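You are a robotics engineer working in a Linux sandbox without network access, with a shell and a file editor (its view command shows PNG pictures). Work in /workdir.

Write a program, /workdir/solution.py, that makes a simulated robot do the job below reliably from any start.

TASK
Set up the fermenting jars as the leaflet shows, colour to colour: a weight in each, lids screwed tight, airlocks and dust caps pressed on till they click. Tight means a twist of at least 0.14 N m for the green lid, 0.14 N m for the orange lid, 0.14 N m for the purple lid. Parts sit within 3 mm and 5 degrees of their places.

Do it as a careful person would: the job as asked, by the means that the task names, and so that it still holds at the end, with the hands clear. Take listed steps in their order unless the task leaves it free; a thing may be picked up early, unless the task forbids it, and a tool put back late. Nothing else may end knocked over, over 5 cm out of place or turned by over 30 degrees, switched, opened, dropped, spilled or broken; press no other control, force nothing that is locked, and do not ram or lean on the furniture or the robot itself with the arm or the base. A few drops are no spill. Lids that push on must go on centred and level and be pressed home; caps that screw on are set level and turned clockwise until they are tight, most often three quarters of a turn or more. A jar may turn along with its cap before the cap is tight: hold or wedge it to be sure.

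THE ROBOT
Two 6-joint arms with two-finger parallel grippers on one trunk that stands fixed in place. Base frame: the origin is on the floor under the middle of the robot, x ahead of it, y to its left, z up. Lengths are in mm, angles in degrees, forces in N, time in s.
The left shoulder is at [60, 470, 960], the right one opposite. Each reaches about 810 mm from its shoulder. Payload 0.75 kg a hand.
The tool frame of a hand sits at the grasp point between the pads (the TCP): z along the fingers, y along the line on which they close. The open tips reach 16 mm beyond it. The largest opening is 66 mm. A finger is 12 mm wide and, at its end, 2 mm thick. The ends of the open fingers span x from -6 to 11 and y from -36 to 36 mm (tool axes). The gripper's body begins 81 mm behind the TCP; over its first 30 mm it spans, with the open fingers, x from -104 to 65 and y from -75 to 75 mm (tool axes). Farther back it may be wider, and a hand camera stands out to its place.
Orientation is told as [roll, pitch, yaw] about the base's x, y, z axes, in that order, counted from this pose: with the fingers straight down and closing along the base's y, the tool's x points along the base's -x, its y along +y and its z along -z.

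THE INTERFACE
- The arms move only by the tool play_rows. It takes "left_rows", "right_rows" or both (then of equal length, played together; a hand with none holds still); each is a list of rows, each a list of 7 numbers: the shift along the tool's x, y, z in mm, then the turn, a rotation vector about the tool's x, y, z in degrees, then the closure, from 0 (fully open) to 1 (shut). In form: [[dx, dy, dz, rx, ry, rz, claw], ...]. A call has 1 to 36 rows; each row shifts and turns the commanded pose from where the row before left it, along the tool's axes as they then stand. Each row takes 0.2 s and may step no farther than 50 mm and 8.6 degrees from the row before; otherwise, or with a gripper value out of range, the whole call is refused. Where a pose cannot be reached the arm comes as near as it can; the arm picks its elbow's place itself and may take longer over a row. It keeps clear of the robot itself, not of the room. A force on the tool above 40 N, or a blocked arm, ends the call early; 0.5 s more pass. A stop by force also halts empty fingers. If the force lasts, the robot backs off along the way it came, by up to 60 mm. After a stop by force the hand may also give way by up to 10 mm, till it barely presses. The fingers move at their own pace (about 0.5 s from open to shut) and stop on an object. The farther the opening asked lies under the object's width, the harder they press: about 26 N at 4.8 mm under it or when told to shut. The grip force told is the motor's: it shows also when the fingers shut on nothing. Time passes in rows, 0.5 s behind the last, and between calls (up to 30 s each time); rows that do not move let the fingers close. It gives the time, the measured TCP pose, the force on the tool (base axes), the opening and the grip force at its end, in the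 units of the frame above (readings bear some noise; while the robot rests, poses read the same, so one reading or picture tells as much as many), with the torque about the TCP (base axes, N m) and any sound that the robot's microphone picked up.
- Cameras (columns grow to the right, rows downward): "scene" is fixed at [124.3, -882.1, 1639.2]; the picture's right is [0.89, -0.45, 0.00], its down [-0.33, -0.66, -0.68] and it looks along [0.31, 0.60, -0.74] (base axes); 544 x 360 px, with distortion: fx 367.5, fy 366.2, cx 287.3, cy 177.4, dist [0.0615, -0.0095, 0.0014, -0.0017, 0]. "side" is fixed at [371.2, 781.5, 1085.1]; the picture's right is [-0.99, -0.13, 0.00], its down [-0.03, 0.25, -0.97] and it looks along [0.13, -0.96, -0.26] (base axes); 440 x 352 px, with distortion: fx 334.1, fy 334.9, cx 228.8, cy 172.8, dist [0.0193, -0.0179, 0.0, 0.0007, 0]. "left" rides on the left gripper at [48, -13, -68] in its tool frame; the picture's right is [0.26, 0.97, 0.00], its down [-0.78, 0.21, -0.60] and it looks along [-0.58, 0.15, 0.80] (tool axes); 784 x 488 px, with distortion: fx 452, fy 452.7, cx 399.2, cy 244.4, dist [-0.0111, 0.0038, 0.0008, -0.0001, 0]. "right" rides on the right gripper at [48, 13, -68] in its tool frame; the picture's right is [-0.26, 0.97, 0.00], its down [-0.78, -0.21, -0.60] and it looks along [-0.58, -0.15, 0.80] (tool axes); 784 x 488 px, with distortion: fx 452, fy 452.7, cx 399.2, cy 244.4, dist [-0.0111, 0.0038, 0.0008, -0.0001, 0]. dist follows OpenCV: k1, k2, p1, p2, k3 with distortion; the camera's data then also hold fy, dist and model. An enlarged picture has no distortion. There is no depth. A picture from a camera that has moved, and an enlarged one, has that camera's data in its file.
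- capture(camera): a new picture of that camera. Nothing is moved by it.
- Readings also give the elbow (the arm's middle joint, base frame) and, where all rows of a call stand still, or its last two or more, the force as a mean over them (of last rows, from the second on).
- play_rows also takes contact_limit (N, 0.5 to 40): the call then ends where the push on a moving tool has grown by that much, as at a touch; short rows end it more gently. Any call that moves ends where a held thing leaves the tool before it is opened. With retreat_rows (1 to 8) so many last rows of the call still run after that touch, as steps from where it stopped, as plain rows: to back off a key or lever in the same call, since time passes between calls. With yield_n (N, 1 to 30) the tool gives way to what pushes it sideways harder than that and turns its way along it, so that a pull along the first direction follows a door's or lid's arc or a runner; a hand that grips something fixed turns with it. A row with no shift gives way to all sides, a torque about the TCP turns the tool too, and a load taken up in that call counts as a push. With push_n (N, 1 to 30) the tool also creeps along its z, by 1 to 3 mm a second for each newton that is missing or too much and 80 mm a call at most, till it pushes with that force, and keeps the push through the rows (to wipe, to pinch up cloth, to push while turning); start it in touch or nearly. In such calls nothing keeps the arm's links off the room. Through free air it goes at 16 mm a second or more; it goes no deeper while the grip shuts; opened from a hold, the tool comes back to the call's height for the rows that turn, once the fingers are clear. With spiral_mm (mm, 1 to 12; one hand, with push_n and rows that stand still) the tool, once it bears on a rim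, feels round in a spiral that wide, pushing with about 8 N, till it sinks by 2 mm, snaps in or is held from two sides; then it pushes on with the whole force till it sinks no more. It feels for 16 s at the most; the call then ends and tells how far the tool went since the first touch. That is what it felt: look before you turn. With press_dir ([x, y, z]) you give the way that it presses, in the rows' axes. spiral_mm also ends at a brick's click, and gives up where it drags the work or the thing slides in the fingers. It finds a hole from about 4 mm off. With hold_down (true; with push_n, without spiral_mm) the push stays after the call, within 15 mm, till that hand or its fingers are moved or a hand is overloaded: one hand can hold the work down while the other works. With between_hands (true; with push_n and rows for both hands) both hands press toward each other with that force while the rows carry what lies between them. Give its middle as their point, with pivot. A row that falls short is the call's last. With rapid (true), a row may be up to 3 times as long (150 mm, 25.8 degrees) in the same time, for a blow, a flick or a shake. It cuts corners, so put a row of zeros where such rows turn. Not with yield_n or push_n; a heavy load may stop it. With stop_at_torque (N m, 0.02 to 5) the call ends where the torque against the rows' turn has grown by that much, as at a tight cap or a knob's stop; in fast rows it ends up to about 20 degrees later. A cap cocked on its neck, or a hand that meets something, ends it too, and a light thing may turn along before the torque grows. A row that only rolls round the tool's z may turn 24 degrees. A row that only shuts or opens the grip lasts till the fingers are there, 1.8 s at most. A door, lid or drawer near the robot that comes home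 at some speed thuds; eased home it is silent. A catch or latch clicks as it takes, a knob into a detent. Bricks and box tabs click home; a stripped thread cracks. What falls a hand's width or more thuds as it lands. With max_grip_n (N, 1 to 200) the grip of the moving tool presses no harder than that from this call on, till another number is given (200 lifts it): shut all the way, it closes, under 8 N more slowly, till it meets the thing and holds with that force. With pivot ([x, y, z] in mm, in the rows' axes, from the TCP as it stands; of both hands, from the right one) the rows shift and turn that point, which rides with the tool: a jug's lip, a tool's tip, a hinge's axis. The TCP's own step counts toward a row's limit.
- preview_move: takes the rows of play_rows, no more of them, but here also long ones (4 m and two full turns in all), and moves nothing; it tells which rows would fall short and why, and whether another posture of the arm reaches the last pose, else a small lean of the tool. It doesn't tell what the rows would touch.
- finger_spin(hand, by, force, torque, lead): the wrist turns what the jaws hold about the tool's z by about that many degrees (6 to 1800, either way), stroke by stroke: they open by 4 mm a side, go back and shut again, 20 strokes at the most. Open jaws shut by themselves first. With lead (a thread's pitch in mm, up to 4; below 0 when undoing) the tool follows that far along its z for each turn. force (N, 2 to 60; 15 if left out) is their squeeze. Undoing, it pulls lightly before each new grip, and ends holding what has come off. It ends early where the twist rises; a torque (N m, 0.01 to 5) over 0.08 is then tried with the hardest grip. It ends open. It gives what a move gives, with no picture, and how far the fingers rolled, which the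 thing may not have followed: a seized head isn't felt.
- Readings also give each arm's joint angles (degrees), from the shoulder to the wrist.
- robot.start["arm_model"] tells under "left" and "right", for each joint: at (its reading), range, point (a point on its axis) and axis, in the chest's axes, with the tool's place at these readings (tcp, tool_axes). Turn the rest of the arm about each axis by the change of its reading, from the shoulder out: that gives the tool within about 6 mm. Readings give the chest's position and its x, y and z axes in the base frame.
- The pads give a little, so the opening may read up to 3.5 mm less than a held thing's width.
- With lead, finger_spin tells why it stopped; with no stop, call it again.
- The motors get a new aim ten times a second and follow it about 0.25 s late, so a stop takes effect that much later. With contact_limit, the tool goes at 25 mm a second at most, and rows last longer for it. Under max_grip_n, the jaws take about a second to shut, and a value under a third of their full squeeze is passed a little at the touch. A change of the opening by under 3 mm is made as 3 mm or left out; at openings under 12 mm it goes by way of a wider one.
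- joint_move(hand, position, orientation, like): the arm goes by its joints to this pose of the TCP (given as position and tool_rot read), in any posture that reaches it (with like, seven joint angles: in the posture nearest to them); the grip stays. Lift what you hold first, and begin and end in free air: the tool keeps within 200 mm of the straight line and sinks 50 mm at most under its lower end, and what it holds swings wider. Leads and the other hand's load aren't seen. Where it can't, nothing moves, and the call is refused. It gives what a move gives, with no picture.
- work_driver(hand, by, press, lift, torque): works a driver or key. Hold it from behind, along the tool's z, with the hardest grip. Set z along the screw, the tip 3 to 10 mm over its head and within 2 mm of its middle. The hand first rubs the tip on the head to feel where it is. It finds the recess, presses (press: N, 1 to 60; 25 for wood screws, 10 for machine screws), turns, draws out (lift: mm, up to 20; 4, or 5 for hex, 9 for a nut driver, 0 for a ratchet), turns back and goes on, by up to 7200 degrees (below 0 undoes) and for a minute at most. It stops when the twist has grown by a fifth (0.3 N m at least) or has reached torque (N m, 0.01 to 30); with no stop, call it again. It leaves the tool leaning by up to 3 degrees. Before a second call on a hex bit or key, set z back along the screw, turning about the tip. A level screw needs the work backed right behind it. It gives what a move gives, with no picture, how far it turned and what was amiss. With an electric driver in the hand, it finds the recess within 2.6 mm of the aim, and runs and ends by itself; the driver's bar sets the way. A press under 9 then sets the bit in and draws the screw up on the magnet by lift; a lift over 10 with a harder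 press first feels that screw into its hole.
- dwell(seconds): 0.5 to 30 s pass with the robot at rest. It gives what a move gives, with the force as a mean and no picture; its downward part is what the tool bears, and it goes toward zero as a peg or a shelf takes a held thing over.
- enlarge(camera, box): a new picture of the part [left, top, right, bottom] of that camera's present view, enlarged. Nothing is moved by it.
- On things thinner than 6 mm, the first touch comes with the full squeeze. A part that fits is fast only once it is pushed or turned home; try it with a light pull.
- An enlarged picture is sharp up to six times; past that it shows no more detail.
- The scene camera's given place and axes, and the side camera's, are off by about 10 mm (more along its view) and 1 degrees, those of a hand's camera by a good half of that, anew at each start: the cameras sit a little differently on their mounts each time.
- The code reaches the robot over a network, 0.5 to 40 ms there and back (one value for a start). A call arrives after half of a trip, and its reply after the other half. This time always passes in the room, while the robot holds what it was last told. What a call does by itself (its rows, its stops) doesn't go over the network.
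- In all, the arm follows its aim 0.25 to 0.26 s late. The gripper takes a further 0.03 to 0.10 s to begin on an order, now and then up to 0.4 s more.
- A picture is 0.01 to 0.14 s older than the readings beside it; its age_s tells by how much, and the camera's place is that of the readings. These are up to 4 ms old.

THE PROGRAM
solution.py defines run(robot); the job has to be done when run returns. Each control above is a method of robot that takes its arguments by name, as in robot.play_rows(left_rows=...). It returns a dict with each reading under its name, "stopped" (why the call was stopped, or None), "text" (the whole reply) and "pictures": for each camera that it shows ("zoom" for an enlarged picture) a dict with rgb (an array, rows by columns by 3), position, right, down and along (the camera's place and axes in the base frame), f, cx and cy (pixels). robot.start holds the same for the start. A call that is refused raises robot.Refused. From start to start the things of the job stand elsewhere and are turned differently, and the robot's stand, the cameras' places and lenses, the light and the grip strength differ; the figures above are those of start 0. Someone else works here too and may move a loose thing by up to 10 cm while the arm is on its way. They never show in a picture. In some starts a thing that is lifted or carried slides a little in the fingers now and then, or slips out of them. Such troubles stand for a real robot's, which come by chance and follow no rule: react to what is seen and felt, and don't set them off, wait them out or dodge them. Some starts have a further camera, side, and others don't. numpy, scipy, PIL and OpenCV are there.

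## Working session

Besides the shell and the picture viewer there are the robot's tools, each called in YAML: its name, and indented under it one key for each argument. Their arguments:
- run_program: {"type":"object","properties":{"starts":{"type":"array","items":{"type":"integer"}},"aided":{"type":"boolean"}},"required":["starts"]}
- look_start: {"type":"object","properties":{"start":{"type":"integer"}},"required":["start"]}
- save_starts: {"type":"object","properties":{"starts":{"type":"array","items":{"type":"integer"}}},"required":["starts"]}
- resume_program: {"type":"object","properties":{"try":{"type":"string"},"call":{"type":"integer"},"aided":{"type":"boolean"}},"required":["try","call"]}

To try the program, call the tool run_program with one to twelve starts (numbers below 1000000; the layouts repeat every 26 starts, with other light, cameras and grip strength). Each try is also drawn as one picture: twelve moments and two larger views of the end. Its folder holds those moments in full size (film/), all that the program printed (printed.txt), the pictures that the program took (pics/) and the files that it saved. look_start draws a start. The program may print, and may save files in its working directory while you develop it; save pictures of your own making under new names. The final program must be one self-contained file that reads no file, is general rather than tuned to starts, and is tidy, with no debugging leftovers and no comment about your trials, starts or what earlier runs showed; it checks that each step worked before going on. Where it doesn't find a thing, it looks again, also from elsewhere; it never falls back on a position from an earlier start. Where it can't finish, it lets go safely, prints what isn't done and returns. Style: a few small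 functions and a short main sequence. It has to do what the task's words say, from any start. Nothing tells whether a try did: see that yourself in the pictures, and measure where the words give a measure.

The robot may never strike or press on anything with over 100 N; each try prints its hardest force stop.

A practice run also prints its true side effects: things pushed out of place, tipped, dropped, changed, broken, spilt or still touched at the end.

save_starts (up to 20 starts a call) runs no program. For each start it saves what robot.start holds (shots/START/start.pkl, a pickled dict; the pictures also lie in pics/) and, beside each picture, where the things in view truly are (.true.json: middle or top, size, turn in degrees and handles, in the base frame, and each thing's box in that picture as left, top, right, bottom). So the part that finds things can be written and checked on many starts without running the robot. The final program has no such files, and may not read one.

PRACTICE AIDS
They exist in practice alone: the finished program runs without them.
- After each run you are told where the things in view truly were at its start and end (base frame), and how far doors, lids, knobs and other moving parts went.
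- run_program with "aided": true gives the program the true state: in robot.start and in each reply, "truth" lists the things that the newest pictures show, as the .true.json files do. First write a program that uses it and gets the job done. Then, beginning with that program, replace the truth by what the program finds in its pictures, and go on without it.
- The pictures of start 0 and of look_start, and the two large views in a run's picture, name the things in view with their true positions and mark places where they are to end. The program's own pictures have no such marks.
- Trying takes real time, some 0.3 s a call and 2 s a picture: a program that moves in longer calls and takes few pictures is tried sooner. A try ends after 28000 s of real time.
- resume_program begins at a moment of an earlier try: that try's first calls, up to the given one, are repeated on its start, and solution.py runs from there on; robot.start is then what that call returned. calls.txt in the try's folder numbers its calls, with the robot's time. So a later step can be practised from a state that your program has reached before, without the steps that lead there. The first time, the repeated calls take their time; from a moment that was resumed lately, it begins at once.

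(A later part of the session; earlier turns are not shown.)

run_program:
  starts: [78,80,82,88,92,94,101,103,96,86,81,85]
  aided: true

```text
start 78: the program ran to its end; ended at 1267 s after 676 calls; force stops 0; side effects: none; picture: runs/025_start78/film.png
truly, at the start (base frame, mm): jar holder middle [630.0, -124.0, 755.0], turned -107.0 degrees; cabbage jar middle [565.0, 229.0, 795.0], turned -80.0 degrees; pickle weight middle [418.0, -69.0, 753.0], turned -51.0 degrees; carrot jar middle [675.0, 144.0, 795.0], turned -87.0 degrees; pickle weight middle [467.0, -158.0, 753.0], turned -87.0 degrees; beetroot jar middle [534.0, 90.0, 795.0], turned -90.0 degrees; pickle weight middle [465.0, -228.0, 753.0], turned -92.0 degrees; green lid middle [449.0, -486.0, 754.0], turned -115.0 degrees; green airlock middle [759.0, -417.0, 782.0], turned -68.0 degrees; green dust cap middle [398.0, 204.0, 749.0], turned -70.0 degrees; orange lid middle [609.0, -334.0, 754.0], turned -91.0 degrees; orange airlock middle [783.0, -477.0, 782.0], turned -68.0 degrees; orange dust cap middle [369.0, 23.0, 749.0], turned -109.0 degrees; purple lid middle [388.0, -296.0, 754.0], turned -103.0 degrees; purple airlock middle [735.0, -356.0, 782.0], turned -68.0 degrees; purple dust cap middle [400.0, 89.0, 749.0], turned -69.0 degrees
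truly, at the end (base frame, mm): jar holder middle [634.0, -110.0, 755.0], turned -108.0 degrees; cabbage jar middle [663.0, -18.0, 801.0], turned 150.0 degrees; pickle weight middle [605.0, -201.0, 841.0], turned 150.0 degrees; carrot jar middle [633.0, -110.0, 801.0], turned 108.0 degrees; pickle weight middle [634.0, -111.0, 841.0], turned 107.0 degrees; beetroot jar middle [603.0, -201.0, 801.0], turned -152.0 degrees; pickle weight middle [663.0, -19.0, 841.0], turned -134.0 degrees; green lid middle [663.0, -18.0, 857.0], turned 20.0 degrees; green airlock middle [663.0, -18.0, 893.0], turned -93.0 degrees; green dust cap middle [663.0, -18.0, 925.0], turned -74.0 degrees; orange lid middle [633.0, -110.0, 857.0], turned 45.0 degrees; orange airlock middle [633.0, -110.0, 893.0], turned -54.0 degrees; orange dust cap middle [633.0, -110.0, 925.0], turned -47.0 degrees; purple lid middle [603.0, -201.0, 857.0], turned 44.0 degrees; purple airlock middle [603.0, -201.0, 893.0], turned -52.0 degrees; purple dust cap middle [603.0, -201.0, 925.0], turned -65.0 degrees

start 80: the program ran to its end; ended at 1189 s after 626 calls; force stops 0; side effects: none; picture: runs/025_start80/film.png
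truly, at the start (base frame, mm): jar holder middle [592.0, -162.0, 755.0], turned -92.0 degrees; cabbage jar middle [546.0, 211.0, 795.0], turned -98.0 degrees; pickle weight middle [453.0, -28.0, 753.0], turned -111.0 degrees; carrot jar middle [648.0, 175.0, 795.0], turned -120.0 degrees; pickle weight middle [457.0, -145.0, 753.0], turned -63.0 degrees; beetroot jar middle [545.0, 75.0, 795.0], turned -72.0 degrees; pickle weight middle [485.0, -276.0, 753.0], turned -115.0 degrees; green lid middle [521.0, -496.0, 754.0], turned -84.0 degrees; green airlock middle [705.0, -451.0, 782.0], turned -125.0 degrees; green dust cap middle [468.0, 213.0, 749.0], turned -125.0 degrees; orange lid middle [558.0, -410.0, 754.0], turned -101.0 degrees; orange airlock middle [668.0, -504.0, 782.0], turned -125.0 degrees; orange dust cap middle [409.0, 53.0, 749.0], turned -98.0 degrees; purple lid middle [386.0, -339.0, 754.0], turned -62.0 degrees; purple airlock middle [742.0, -398.0, 782.0], turned -125.0 degrees; purple dust cap middle [342.0, 41.0, 749.0], turned -115.0 degrees
truly, at the end (base frame, mm): jar holder middle [592.0, -156.0, 755.0], turned -93.0 degrees; cabbage jar middle [596.0, -61.0, 801.0], turned -173.0 degrees; pickle weight middle [586.0, -252.0, 841.0], turned 91.0 degrees; carrot jar middle [591.0, -156.0, 801.0], turned -169.0 degrees; pickle weight middle [590.0, -155.0, 841.0], turned 106.0 degrees; beetroot jar middle [586.0, -252.0, 801.0], turned -150.0 degrees; pickle weight middle [596.0, -60.0, 841.0], turned -128.0 degrees; green lid middle [596.0, -61.0, 857.0], turned 105.0 degrees; green airlock middle [596.0, -61.0, 893.0], turned -105.0 degrees; green dust cap middle [596.0, -61.0, 925.0], turned -152.0 degrees; orange lid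 middle [591.0, -156.0, 857.0], turned 60.0 degrees; orange airlock middle [591.0, -156.0, 893.0], turned -68.0 degrees; orange dust cap middle [591.0, -156.0, 925.0], turned -73.0 degrees; purple lid middle [586.0, -252.0, 857.0], turned 107.0 degrees; purple airlock middle [586.0, -252.0, 893.0], turned -90.0 degrees; purple dust cap middle [586.0, -252.0, 925.0], turned -94.0 degrees

start 82: the program ran to its end; ended at 1198 s after 661 calls; force stops 0; side effects: none; picture: runs/025_start82/film.png
truly, at the start (base frame, mm): jar holder middle [626.0, -133.0, 755.0], turned -87.0 degrees; cabbage jar middle [611.0, 226.0, 795.0], turned -71.0 degrees; pickle weight middle [463.0, -42.0, 753.0], turned -80.0 degrees; carrot jar middle [651.0, 100.0, 795.0], turned -90.0 degrees; pickle weight middle [473.0, -149.0, 753.0], turned -76.0 degrees; beetroot jar middle [544.0, 123.0, 795.0], turned -113.0 degrees; pickle weight middle [407.0, -147.0, 753.0], turned -79.0 degrees; green lid middle [366.0, -389.0, 754.0], turned -68.0 degrees; green airlock middle [672.0, -428.0, 782.0], turned -109.0 degrees; green dust cap middle [386.0, 174.0, 749.0], turned -97.0 degrees; orange lid middle [564.0, -351.0, 754.0], turned -78.0 degrees; orange airlock middle [650.0, -490.0, 782.0], turned -109.0 degrees; orange dust cap middle [394.0, 41.0, 749.0], turned -113.0 degrees; purple lid middle [421.0, -254.0, 754.0], turned -74.0 degrees; purple airlock middle [693.0, -367.0, 782.0], turned -109.0 degrees; purple dust cap middle [450.0, 163.0, 749.0], turned -95.0 degrees
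truly, at the end (base frame, mm): jar holder middle [625.0, -126.0, 755.0], turned -88.0 degrees; cabbage jar middle [620.0, -30.0, 801.0], turned -149.0 degrees; pickle weight middle [625.0, -222.0, 841.0], turned -128.0 degrees; carrot jar middle [624.0, -125.0, 801.0], turned -146.0 degrees; pickle weight middle [624.0, -125.0, 841.0], turned -111.0 degrees; beetroot jar middle [627.0, -222.0, 801.0], turned -148.0 degrees; pickle weight middle [619.0, -31.0, 841.0], turned -90.0 degrees; green lid middle [620.0, -30.0, 857.0], turned 129.0 degrees; green airlock middle [620.0, -30.0, 893.0], turned -112.0 degrees; green dust cap middle [620.0, -30.0, 925.0], turned -87.0 degrees; orange lid middle [624.0, -125.0, 857.0], turned 114.0 degrees; orange airlock middle [624.0, -125.0, 893.0], turned -56.0 degrees; orange dust cap middle [624.0, -125.0, 925.0], turned -69.0 degrees; purple lid middle [627.0, -222.0, 857.0], turned 71.0 degrees; purple airlock middle [627.0, -222.0, 893.0], turned -70.0 degrees; purple dust cap middle [627.0, -222.0, 925.0], turned -40.0 degrees

start 88: the program ran to its end; ended at 930 s after 492 calls; force stops 0; side effects: none; picture: runs/025_start88/film.png
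truly, at the start (base frame, mm): jar holder middle [627.0, -67.0, 755.0], turned -92.0 degrees; cabbage jar middle [626.0, 318.0, 795.0], turned -86.0 degrees; pickle weight middle [465.0, 52.0, 753.0], turned -72.0 degrees; carrot jar middle [659.0, 177.0, 795.0], turned -117.0 degrees; pickle weight middle [468.0, -58.0, 753.0], turned -69.0 degrees; beetroot jar middle [567.0, 180.0, 795.0], turned -85.0 degrees; pickle weight middle [416.0, -132.0, 753.0], turned -99.0 degrees; green lid middle [444.0, -338.0, 754.0], turned -73.0 degrees; green airlock middle [771.0, -332.0, 782.0], turned -110.0 degrees; green dust cap middle [340.0, 197.0, 749.0], turned -74.0 degrees; orange lid middle [594.0, -292.0, 754.0], turned -71.0 degrees; orange airlock middle [749.0, -394.0, 782.0], turned -110.0 degrees; orange dust cap middle [478.0, 126.0, 749.0], turned -75.0 degrees; purple lid middle [494.0, -242.0, 754.0], turned -108.0 degrees; purple airlock middle [793.0, -271.0, 782.0], turned -110.0 degrees; purple dust cap middle [497.0, 260.0, 749.0], turned -97.0 degrees
truly, at the end (base frame, mm): jar holder middle [368.0, -78.0, 755.0], turned -90.0 degrees; cabbage jar middle [367.0, 17.0, 801.0], turned 166.0 degrees; pickle weight middle [367.0, -173.0, 841.0], turned -174.0 degrees; carrot jar middle [367.0, -78.0, 801.0], turned 150.0 degrees; pickle weight middle [367.0, 16.0, 841.0], turned -4.0 degrees; beetroot jar middle [368.0, -173.0, 801.0], turned -124.0 degrees; pickle weight middle [366.0, -77.0, 841.0], turned 91.0 degrees; green lid middle [367.0, 17.0, 857.0], turned 110.0 degrees; green airlock middle [367.0, 17.0, 893.0], turned -53.0 degrees; green dust cap middle [340.0, 197.0, 749.0], turned -74.0 degrees; orange lid middle [367.0, -78.0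, 857.0], turned 85.0 degrees; orange airlock middle [367.0, -78.0, 893.0], turned -64.0 degrees; orange dust cap middle [478.0, 126.0, 749.0], turned -75.0 degrees; purple lid middle [368.0, -173.0, 857.0], turned 58.0 degrees; purple airlock middle [793.0, -272.0, 782.0], turned -110.0 degrees; purple dust cap middle [497.0, 260.0, 749.0], turned -97.0 degrees
fit_one: there is no way to take the purple airlock
fit_one: there is no way to take the purple airlock
fit_one: there is no way to take the purple airlock
fit_one: there is no way to take the purple airlock
fit_one: there is no way to take the purple airlock
Not done: purple airlock, purple dust cap, orange dust cap, green dust cap, holder back in its place

start 92: the program ran to its end; ended at 1178 s after 635 calls; force stops 0; side effects: none; picture: runs/025_start92/film.png
truly, at the start (base frame, mm): jar holder middle [608.0, -51.0, 755.0], turned -80.0 degrees; cabbage jar middle [601.0, 330.0, 795.0], turned -115.0 degrees; pickle weight middle [436.0, 37.0, 753.0], turned -125.0 degrees; carrot jar middle [668.0, 202.0, 795.0], turned -84.0 degrees; pickle weight middle [468.0, -50.0, 753.0], turned -103.0 degrees; beetroot jar middle [551.0, 217.0, 795.0], turned -77.0 degrees; pickle weight middle [471.0, -137.0, 753.0], turned -94.0 degrees; green lid middle [460.0, -351.0, 754.0], turned -92.0 degrees; green airlock middle [672.0, -376.0, 782.0], turned -86.0 degrees; green dust cap middle [459.0, 327.0, 749.0], turned -117.0 degrees; orange lid middle [575.0, -282.0, 754.0], turned -72.0 degrees; orange airlock middle [677.0, -441.0, 782.0], turned -86.0 degrees; orange dust cap middle [382.0, 113.0, 749.0], turned -119.0 degrees; purple lid middle [399.0, -190.0, 754.0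], turned -93.0 degrees; purple airlock middle [667.0, -311.0, 782.0], turned -86.0 degrees; purple dust cap middle [346.0, 194.0, 749.0], turned -80.0 degrees
truly, at the end (base frame, mm): jar holder middle [609.0, -52.0, 755.0], turned -80.0 degrees; cabbage jar middle [592.0, 41.0, 801.0], turned 137.0 degrees; pickle weight middle [624.0, -147.0, 841.0], turned -156.0 degrees; carrot jar middle [608.0, -53.0, 801.0], turned -151.0 degrees; pickle weight middle [607.0, -54.0, 841.0], turned 133.0 degrees; beetroot jar middle [624.0, -147.0, 801.0], turned -166.0 degrees; pickle weight middle [592.0, 41.0, 841.0], turned 159.0 degrees; green lid middle [592.0, 41.0, 857.0], turned 103.0 degrees; green airlock middle [592.0, 41.0, 893.0], turned -27.0 degrees; green dust cap middle [592.0, 41.0, 925.0], turned -173.0 degrees; orange lid middle [608.0, -53.0, 857.0], turned 93.0 degrees; orange airlock middle [608.0, -53.0, 893.0], turned -28.0 degrees; orange dust cap middle [608.0, -53.0, 925.0], turned -113.0 degrees; purple lid middle [624.0, -147.0, 857.0], turned 89.0 degrees; purple airlock middle [624.0, -147.0, 893.0], turned -49.0 degrees; purple dust cap middle [624.0, -147.0, 925.0], turned -41.0 degrees

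start 94: the program ran to its end; ended at 1056 s after 618 calls; force stops 0; side effects: none; picture: runs/025_start94/film.png
truly, at the start (base frame, mm): jar holder middle [626.0, -140.0, 755.0], turned -69.0 degrees; cabbage jar middle [568.0, 194.0, 795.0], turned -93.0 degrees; pickle weight middle [439.0, -69.0, 753.0], turned -78.0 degrees; carrot jar middle [656.0, 133.0, 795.0], turned -98.0 degrees; pickle weight middle [444.0, -156.0, 753.0], turned -117.0 degrees; beetroot jar middle [560.0, 98.0, 795.0], turned -99.0 degrees; pickle weight middle [482.0, -247.0, 753.0], turned -95.0 degrees; green lid middle [387.0, -379.0, 754.0], turned -105.0 degrees; green airlock middle [698.0, -457.0, 782.0], turned -85.0 degrees; green dust cap middle [472.0, 196.0, 749.0], turned -121.0 degrees; orange lid middle [582.0, -415.0, 754.0], turned -91.0 degrees; orange airlock middle [704.0, -521.0, 782.0], turned -85.0 degrees; orange dust cap middle [456.0, 29.0, 749.0], turned -118.0 degrees; purple lid middle [356.0, -289.0, 754.0], turned -94.0 degrees; purple airlock middle [692.0, -392.0, 782.0], turned -85.0 degrees; purple dust cap middle [340.0, 38.0, 749.0], turned -67.0 degrees
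truly, at the end (base frame, mm): jar holder middle [573.0, -113.0, 764.0], turned -75.0 degrees; cabbage jar middle [568.0, 194.0, 795.0], turned -93.0 degrees; pickle weight middle [461.0, -68.0, 753.0], turned -79.0 degrees; carrot jar middle [656.0, 133.0, 795.0], turned -98.0 degrees; pickle weight middle [462.0, -146.0, 753.0], turned -118.0 degrees; beetroot jar middle [560.0, 98.0, 795.0], turned -99.0 degrees; pickle weight middle [482.0, -247.0, 753.0], turned -95.0 degrees; green lid middle [387.0, -379.0, 754.0], turned -105.0 degrees; green airlock middle [698.0, -457.0, 782.0], turned -85.0 degrees; green dust cap middle [472.0, 196.0, 749.0], turned -121.0 degrees; orange lid middle [582.0, -415.0, 754.0], turned -91.0 degrees; orange airlock middle [704.0, -521.0, 782.0], turned -85.0 degrees; orange dust cap middle [517.0, 41.0, 749.0], turned -128.0 degrees; purple lid middle [356.0, -289.0, 754.0], turned -94.0 degrees; purple airlock middle [692.0, -392.0, 782.0], turned -85.0 degrees; purple dust cap middle [338.0, 113.0, 749.0], turned -63.0 degrees
bring_holder: the holder doesn't come down to the table
bring_holder: the right arm was stopped: stopped in row 10 (right hand): the held thing left the tool; the commanded pose is now the measured one
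bring_holder: the orange dust cap is nowhere to be seen
bring_holder: the orange dust cap is nowhere to be seen
bring_holder: the orange dust cap is nowhere to be seen
Not done: purple jar, orange jar, green jar, weight for the green jar, weight for the orange jar, weight for the purple jar, green lid, orange lid, purple lid, green airlock, orange airlock, purple airlock, purple dust cap, orange dust cap, green dust cap, holder back in its place

start 101: the program ran to its end; ended at 1161 s after 628 calls; force stops 0; side effects: none; picture: runs/025_start101/film.png
truly, at the start (base frame, mm): jar holder middle [626.0, -128.0, 755.0], turned -86.0 degrees; cabbage jar middle [547.0, 213.0, 795.0], turned -65.0 degrees; pickle weight middle [400.0, -123.0, 753.0], turned -84.0 degrees; carrot jar middle [664.0, 106.0, 795.0], turned -83.0 degrees; pickle weight middle [477.0, -73.0, 753.0], turned -93.0 degrees; beetroot jar middle [574.0, 83.0, 795.0], turned -112.0 degrees; pickle weight middle [479.0, -266.0, 753.0], turned -110.0 degrees; green lid middle [362.0, -361.0, 754.0], turned -89.0 degrees; green airlock middle [742.0, -427.0, 782.0], turned -53.0 degrees; green dust cap middle [371.0, 132.0, 749.0], turned -91.0 degrees; orange lid middle [604.0, -379.0, 754.0], turned -97.0 degrees; orange airlock middle [781.0, -479.0, 782.0], turned -53.0 degrees; orange dust cap middle [473.0, 53.0, 749.0], turned -96.0 degrees; purple lid middle [366.0, -270.0, 754.0], turned -72.0 degrees; purple airlock middle [703.0, -376.0, 782.0], turned -53.0 degrees; purple dust cap middle [467.0, 113.0, 749.0], turned -97.0 degrees
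truly, at the end (base frame, mm): jar holder middle [626.0, -124.0, 755.0], turned -86.0 degrees; cabbage jar middle [619.0, -28.0, 801.0], turned -119.0 degrees; pickle weight middle [628.0, -219.0, 841.0], turned 126.0 degrees; carrot jar middle [625.0, -124.0, 801.0], turned -138.0 degrees; pickle weight middle [624.0, -124.0, 841.0], turned -111.0 degrees; beetroot jar middle [631.0, -220.0, 801.0], turned 171.0 degrees; pickle weight middle [617.0, -29.0, 841.0], turned -103.0 degrees; green lid middle [619.0, -28.0, 857.0], turned 64.0 degrees; green airlock middle [619.0, -28.0, 893.0], turned -8.0 degrees; green dust cap middle [619.0, -28.0, 925.0], turned -75.0 degrees; orange lid middle [625.0, -124.0, 857.0], turned 99.0 degrees; orange airlock middle [625.0, -124.0, 893.0], turned -17.0 degrees; orange dust cap middle [625.0, -124.0, 925.0], turned -48.0 degrees; purple lid middle [631.0, -220.0, 857.0], turned 50.0 degrees; purple airlock middle [631.0, -220.0, 893.0], turned -18.0 degrees; purple dust cap middle [631.0, -220.0, 925.0], turned -76.0 degrees

start 103: the program ran to its end; ended at 1334 s after 725 calls; force stops 0; side effects: none; picture: runs/025_start103/film.png
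truly, at the start (base frame, mm): jar holder middle [599.0, -166.0, 755.0], turned -102.0 degrees; cabbage jar middle [548.0, 212.0, 795.0], turned -94.0 degrees; pickle weight middle [443.0, -62.0, 753.0], turned -89.0 degrees; carrot jar middle [662.0, 133.0, 795.0], turned -92.0 degrees; pickle weight middle [440.0, -154.0, 753.0], turned -105.0 degrees; beetroot jar middle [560.0, 83.0, 795.0], turned -70.0 degrees; pickle weight middle [431.0, -241.0, 753.0], turned -78.0 degrees; green lid middle [420.0, -472.0, 754.0], turned -118.0 degrees; green airlock middle [758.0, -455.0, 782.0], turned -90.0 degrees; green dust cap middle [394.0, 98.0, 749.0], turned -108.0 degrees; orange lid middle [629.0, -405.0, 754.0], turned -109.0 degrees; orange airlock middle [758.0, -520.0, 782.0], turned -90.0 degrees; orange dust cap middle [449.0, 18.0, 749.0], turned -65.0 degrees; purple lid middle [443.0, -381.0, 754.0], turned -85.0 degrees; purple airlock middle [759.0, -390.0, 782.0], turned -90.0 degrees; purple dust cap middle [460.0, 95.0, 749.0], turned -86.0 degrees
truly, at the end (base frame, mm): jar holder middle [600.0, -156.0, 755.0], turned -102.0 degrees; cabbage jar middle [619.0, -61.0, 801.0], turned -162.0 degrees; pickle weight middle [580.0, -249.0, 841.0], turned 130.0 degrees; carrot jar middle [599.0, -156.0, 801.0], turned 69.0 degrees; pickle weight middle [599.0, -156.0, 841.0], turned 18.0 degrees; beetroot jar middle [579.0, -249.0, 801.0], turned -155.0 degrees; pickle weight middle [620.0, -61.0, 841.0], turned -92.0 degrees; green lid middle [619.0, -61.0, 857.0], turned 101.0 degrees; green airlock middle [619.0, -61.0, 893.0], turned -55.0 degrees; green dust cap middle [619.0, -61.0, 925.0], turned -87.0 degrees; orange lid middle [599.0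, -156.0, 857.0], turned -14.0 degrees; orange airlock middle [599.0, -156.0, 893.0], turned -56.0 degrees; orange dust cap middle [599.0, -156.0, 925.0], turned -18.0 degrees; purple lid middle [579.0, -249.0, 857.0], turned 87.0 degrees; purple airlock middle [579.0, -249.0, 893.0], turned -86.0 degrees; purple dust cap middle [579.0, -249.0, 925.0], turned -69.0 degrees

start 96: the program ran to its end; ended at 1287 s after 701 calls; force stops 0; side effects: none; picture: runs/025_start96/film.png
truly, at the start (base frame, mm): jar holder middle [622.0, -60.0, 755.0], turned -110.0 degrees; cabbage jar middle [555.0, 329.0, 795.0], turned -74.0 degrees; pickle weight middle [465.0, 37.0, 753.0], turned -67.0 degrees; carrot jar middle [687.0, 194.0, 795.0], turned -91.0 degrees; pickle weight middle [446.0, -56.0, 753.0], turned -109.0 degrees; beetroot jar middle [533.0, 172.0, 795.0], turned -84.0 degrees; pickle weight middle [419.0, -138.0, 753.0], turned -84.0 degrees; green lid middle [547.0, -361.0, 754.0], turned -110.0 degrees; green airlock middle [700.0, -353.0, 782.0], turned -102.0 degrees; green dust cap middle [348.0, 194.0, 749.0], turned -86.0 degrees; orange lid middle [589.0, -270.0, 754.0], turned -90.0 degrees; orange airlock middle [686.0, -417.0, 782.0], turned -102.0 degrees; orange dust cap middle [461.0, 124.0, 749.0], turned -89.0 degrees; purple lid middle [369.0, -214.0, 754.0], turned -100.0 degrees; purple airlock middle [714.0, -289.0, 782.0], turned -102.0 degrees; purple dust cap middle [459.0, 265.0, 749.0], turned -100.0 degrees
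truly, at the end (base frame, mm): jar holder middle [624.0, -56.0, 755.0], turned -109.0 degrees; cabbage jar middle [653.0, 34.0, 801.0], turned 151.0 degrees; pickle weight middle [593.0, -146.0, 841.0], turned 116.0 degrees; carrot jar middle [623.0, -57.0, 801.0], turned 180.0 degrees; pickle weight middle [653.0, 35.0, 841.0], turned 116.0 degrees; beetroot jar middle [592.0, -146.0, 801.0], turned -135.0 degrees; pickle weight middle [623.0, -57.0, 841.0], turned 113.0 degrees; green lid middle [653.0, 34.0, 857.0], turned 70.0 degrees; green airlock middle [653.0, 34.0, 893.0], turned -74.0 degrees; green dust cap middle [653.0, 34.0, 925.0], turned -75.0 degrees; orange lid middle [623.0, -57.0, 857.0], turned 69.0 degrees; orange airlock middle [623.0, -57.0, 893.0], turned -77.0 degrees; orange dust cap middle [623.0, -57.0, 925.0], turned -125.0 degrees; purple lid middle [592.0, -146.0, 857.0], turned 68.0 degrees; purple airlock middle [592.0, -146.0, 893.0], turned -88.0 degrees; purple dust cap middle [592.0, -146.0, 925.0], turned 147.0 degrees

start 86: the program ran to its end; ended at 1268 s after 665 calls; force stops 0; side effects: none; picture: runs/025_start86/film.png
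truly, at the start (base frame, mm): jar holder middle [566.0, -145.0, 755.0], turned -89.0 degrees; cabbage jar middle [691.0, 223.0, 795.0], turned -91.0 degrees; pickle weight middle [465.0, -33.0, 753.0], turned -95.0 degrees; carrot jar middle [603.0, 180.0, 795.0], turned -58.0 degrees; pickle weight middle [461.0, -110.0, 753.0], turned -88.0 degrees; beetroot jar middle [605.0, 83.0, 795.0], turned -91.0 degrees; pickle weight middle [470.0, -197.0, 753.0], turned -74.0 degrees; green lid middle [405.0, -455.0, 754.0], turned -67.0 degrees; green airlock middle [757.0, -300.0, 782.0], turned -108.0 degrees; green dust cap middle [429.0, 202.0, 749.0], turned -65.0 degrees; orange lid middle [614.0, -346.0, 754.0], turned -90.0 degrees; orange airlock middle [737.0, -362.0, 782.0], turned -108.0 degrees; orange dust cap middle [348.0, -66.0, 749.0], turned -123.0 degrees; purple lid middle [357.0, -254.0, 754.0], turned -104.0 degrees; purple airlock middle [776.0, -238.0, 782.0], turned -108.0 degrees; purple dust cap middle [512.0, 147.0, 749.0], turned -80.0 degrees
truly, at the end (base frame, mm): jar holder middle [567.0, -142.0, 755.0], turned -90.0 degrees; cabbage jar middle [567.0, -47.0, 801.0], turned 151.0 degrees; pickle weight middle [567.0, -142.0, 841.0], turned 76.0 degrees; carrot jar middle [566.0, -142.0, 801.0], turned 75.0 degrees; pickle weight middle [566.0, -47.0, 841.0], turned 105.0 degrees; beetroot jar middle [567.0, -238.0, 801.0], turned 26.0 degrees; pickle weight middle [568.0, -238.0, 841.0], turned 112.0 degrees; green lid middle [567.0, -47.0, 857.0], turned 90.0 degrees; green airlock middle [567.0, -47.0, 893.0], turned -53.0 degrees; green dust cap middle [567.0, -47.0, 925.0], turned -52.0 degrees; orange lid middle [566.0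, -142.0, 857.0], turned -66.0 degrees; orange airlock middle [566.0, -142.0, 893.0], turned -64.0 degrees; orange dust cap middle [566.0, -142.0, 925.0], turned -93.0 degrees; purple lid middle [567.0, -238.0, 857.0], turned -101.0 degrees; purple airlock middle [567.0, -238.0, 893.0], turned -91.0 degrees; purple dust cap middle [567.0, -238.0, 925.0], turned -38.0 degrees

start 81: the program ran to its end; ended at 1218 s after 655 calls; force stops 0; side effects: none; picture: runs/025_start81/film.png
truly, at the start (base frame, mm): jar holder middle [613.0, -135.0, 755.0], turned -80.0 degrees; cabbage jar middle [549.0, 200.0, 795.0], turned -75.0 degrees; pickle weight middle [468.0, -49.0, 753.0], turned -99.0 degrees; carrot jar middle [681.0, 176.0, 795.0], turned -97.0 degrees; pickle weight middle [436.0, -133.0, 753.0], turned -83.0 degrees; beetroot jar middle [568.0, 106.0, 795.0], turned -97.0 degrees; pickle weight middle [428.0, -234.0, 753.0], turned -85.0 degrees; green lid middle [491.0, -505.0, 754.0], turned -96.0 degrees; green airlock middle [714.0, -404.0, 782.0], turned -112.0 degrees; green dust cap middle [402.0, 164.0, 749.0], turned -65.0 degrees; orange lid middle [603.0, -396.0, 754.0], turned -91.0 degrees; orange airlock middle [690.0, -464.0, 782.0], turned -112.0 degrees; orange dust cap middle [426.0, 48.0, 749.0], turned -109.0 degrees; purple lid middle [434.0, -313.0, 754.0], turned -97.0 degrees; purple airlock middle [738.0, -343.0, 782.0], turned -112.0 degrees; purple dust cap middle [483.0, 126.0, 749.0], turned -89.0 degrees
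truly, at the end (base frame, mm): jar holder middle [612.0, -129.0, 755.0], turned -80.0 degrees; cabbage jar middle [594.0, -35.0, 801.0], turned -151.0 degrees; pickle weight middle [628.0, -224.0, 841.0], turned 109.0 degrees; carrot jar middle [611.0, -129.0, 801.0], turned -123.0 degrees; pickle weight middle [609.0, -129.0, 841.0], turned 153.0 degrees; beetroot jar middle [627.0, -224.0, 801.0], turned 145.0 degrees; pickle weight middle [594.0, -34.0, 841.0], turned 170.0 degrees; green lid middle [594.0, -35.0, 857.0], turned 97.0 degrees; green airlock middle [594.0, -35.0, 893.0], turned -48.0 degrees; green dust cap middle [594.0, -35.0, 925.0], turned -38.0 degrees; orange lid middle [611.0, -129.0, 857.0], turned 120.0 degrees; orange airlock middle [611.0, -129.0, 893.0], turned -50.0 degrees; orange dust cap middle [611.0, -129.0, 925.0], turned -42.0 degrees; purple lid middle [627.0, -224.0, 857.0], turned 53.0 degrees; purple airlock middle [627.0, -224.0, 893.0], turned -59.0 degrees; purple dust cap middle [627.0, -224.0, 925.0], turned -35.0 degrees

start 85: the program ran to its end; ended at 1251 s after 668 calls; force stops 0; side effects: none; picture: runs/025_start85/film.png
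truly, at the start (base frame, mm): jar holder middle [570.0, -121.0, 755.0], turned -96.0 degrees; cabbage jar middle [583.0, 240.0, 795.0], turned -97.0 degrees; pickle weight middle [445.0, -23.0, 753.0], turned -122.0 degrees; carrot jar middle [602.0, 158.0, 795.0], turned -87.0 degrees; pickle weight middle [421.0, -137.0, 753.0], turned -104.0 degrees; beetroot jar middle [563.0, 79.0, 795.0], turned -90.0 degrees; pickle weight middle [446.0, -243.0, 753.0], turned -61.0 degrees; green lid middle [402.0, -453.0, 754.0], turned -83.0 degrees; green airlock middle [773.0, -323.0, 782.0], turned -73.0 degrees; green dust cap middle [403.0, 201.0, 749.0], turned -78.0 degrees; orange lid middle [631.0, -355.0, 754.0], turned -94.0 degrees; orange airlock middle [792.0, -385.0, 782.0], turned -73.0 degrees; orange dust cap middle [379.0, -14.0, 749.0], turned -94.0 degrees; purple lid middle [405.0, -352.0, 754.0], turned -67.0 degrees; purple airlock middle [754.0, -261.0, 782.0], turned -73.0 degrees; purple dust cap middle [432.0, 110.0, 749.0], turned -71.0 degrees
truly, at the end (base frame, mm): jar holder middle [569.0, -113.0, 755.0], turned -96.0 degrees; cabbage jar middle [577.0, -17.0, 801.0], turned -176.0 degrees; pickle weight middle [568.0, -113.0, 841.0], turned 87.0 degrees; carrot jar middle [568.0, -113.0, 801.0], turned 138.0 degrees; pickle weight middle [558.0, -208.0, 841.0], turned 102.0 degrees; beetroot jar middle [558.0, -208.0, 801.0], turned 177.0 degrees; pickle weight middle [577.0, -16.0, 841.0], turned -130.0 degrees; green lid middle [577.0, -17.0, 857.0], turned 116.0 degrees; green airlock middle [577.0, -17.0, 893.0], turned -73.0 degrees; green dust cap middle [577.0, -17.0, 925.0], turned -82.0 degrees; orange lid middle [568.0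, -113.0, 857.0], turned 92.0 degrees; orange airlock middle [568.0, -113.0, 893.0], turned -63.0 degrees; orange dust cap middle [568.0, -113.0, 925.0], turned -34.0 degrees; purple lid middle [558.0, -208.0, 857.0], turned 102.0 degrees; purple airlock middle [558.0, -208.0, 893.0], turned -82.0 degrees; purple dust cap middle [558.0, -208.0, 925.0], turned -17.0 degrees
```

```bash
cd /workdir && grep -n '^==\|^!!' runs/025_start94/log.txt; cat tools/lg.sh; grep -n 'gauge' runs/025_start94/log.txt runs/025_start88/log.txt | cut -c1-300
```

```text
1:== survey  call 0 t0 real0
29:== bring_holder  call 52 t80 real416
117:!! bring_holder: the holder doesn't come down to the table
183:!! bring_holder: the right arm was stopped: stopped in row 10 (right hand): the held thing left the tool; the commanded pose is now the measured one
286:!! bring_holder: the orange dust cap is nowhere to be seen
372:!! bring_holder: the orange dust cap is nowhere to be seen
470:!! bring_holder: the orange dust cap is nowhere to be seen
471:!! Not done: purple jar, orange jar, green jar, weight for the green jar, weight for the orange jar, weight for the purple jar, green lid, orange lid, purple lid, green airlock, orange airlock, purple airlock, purple dust cap, orange dust cap, green dust cap, holder back in its place
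473:== withdraw  call 616 t1052 real1776
# lg.sh RUN START FROM TO : compact log
awk -v a=$3 -v b=$4 '{ if (match($0,/#[0-9]+/)) n=substr($0,RSTART+1,RLENGTH-1)+0; if (n>=a && n<=b) print }' /workdir/runs/$1_start$2/log.txt | sed -E 's/ +/ /g; s/\[ /[/g; s/ \]/]/g; s/ follow//; s/(e\[[^ ]+ [^ ]+ [^ ]+) [^]]*\]/\1]/; s/-0\. /0 /g; s/\. / /g; s/ tilt0//g' | cut -c1-${5:-170}
runs/025_start94/log.txt:28:gauge [-0.5 -1.9] 0.62 ['oh:0.4', 'pj:0.5', 'oj:0.5', 'gj:0.3', 'gl:0.5', 'ol:0.6', 'pl:0.2', 'ga:1.1', 'oa:0.7', 'pa:0.9', 'pd:1.0', 'od:0.2', 'gd:0.9', 'ww:0.5', 'ww:0.3', 'ww:0.7']
runs/025_start88/log.txt:28:gauge [-1.6  1.9] -0.38 ['oh:1.3', 'pj:0.9', 'oj:0.8', 'gj:0.1', 'gl:0.6', 'ol:0.6', 'pl:1.0', 'ga:0.7', 'oa:0.6', 'pa:0.9', 'pd:0.4', 'od:0.3', 'gd:0.8', 'ww:0.3', 'ww:0.4', 'ww:0.4']
```

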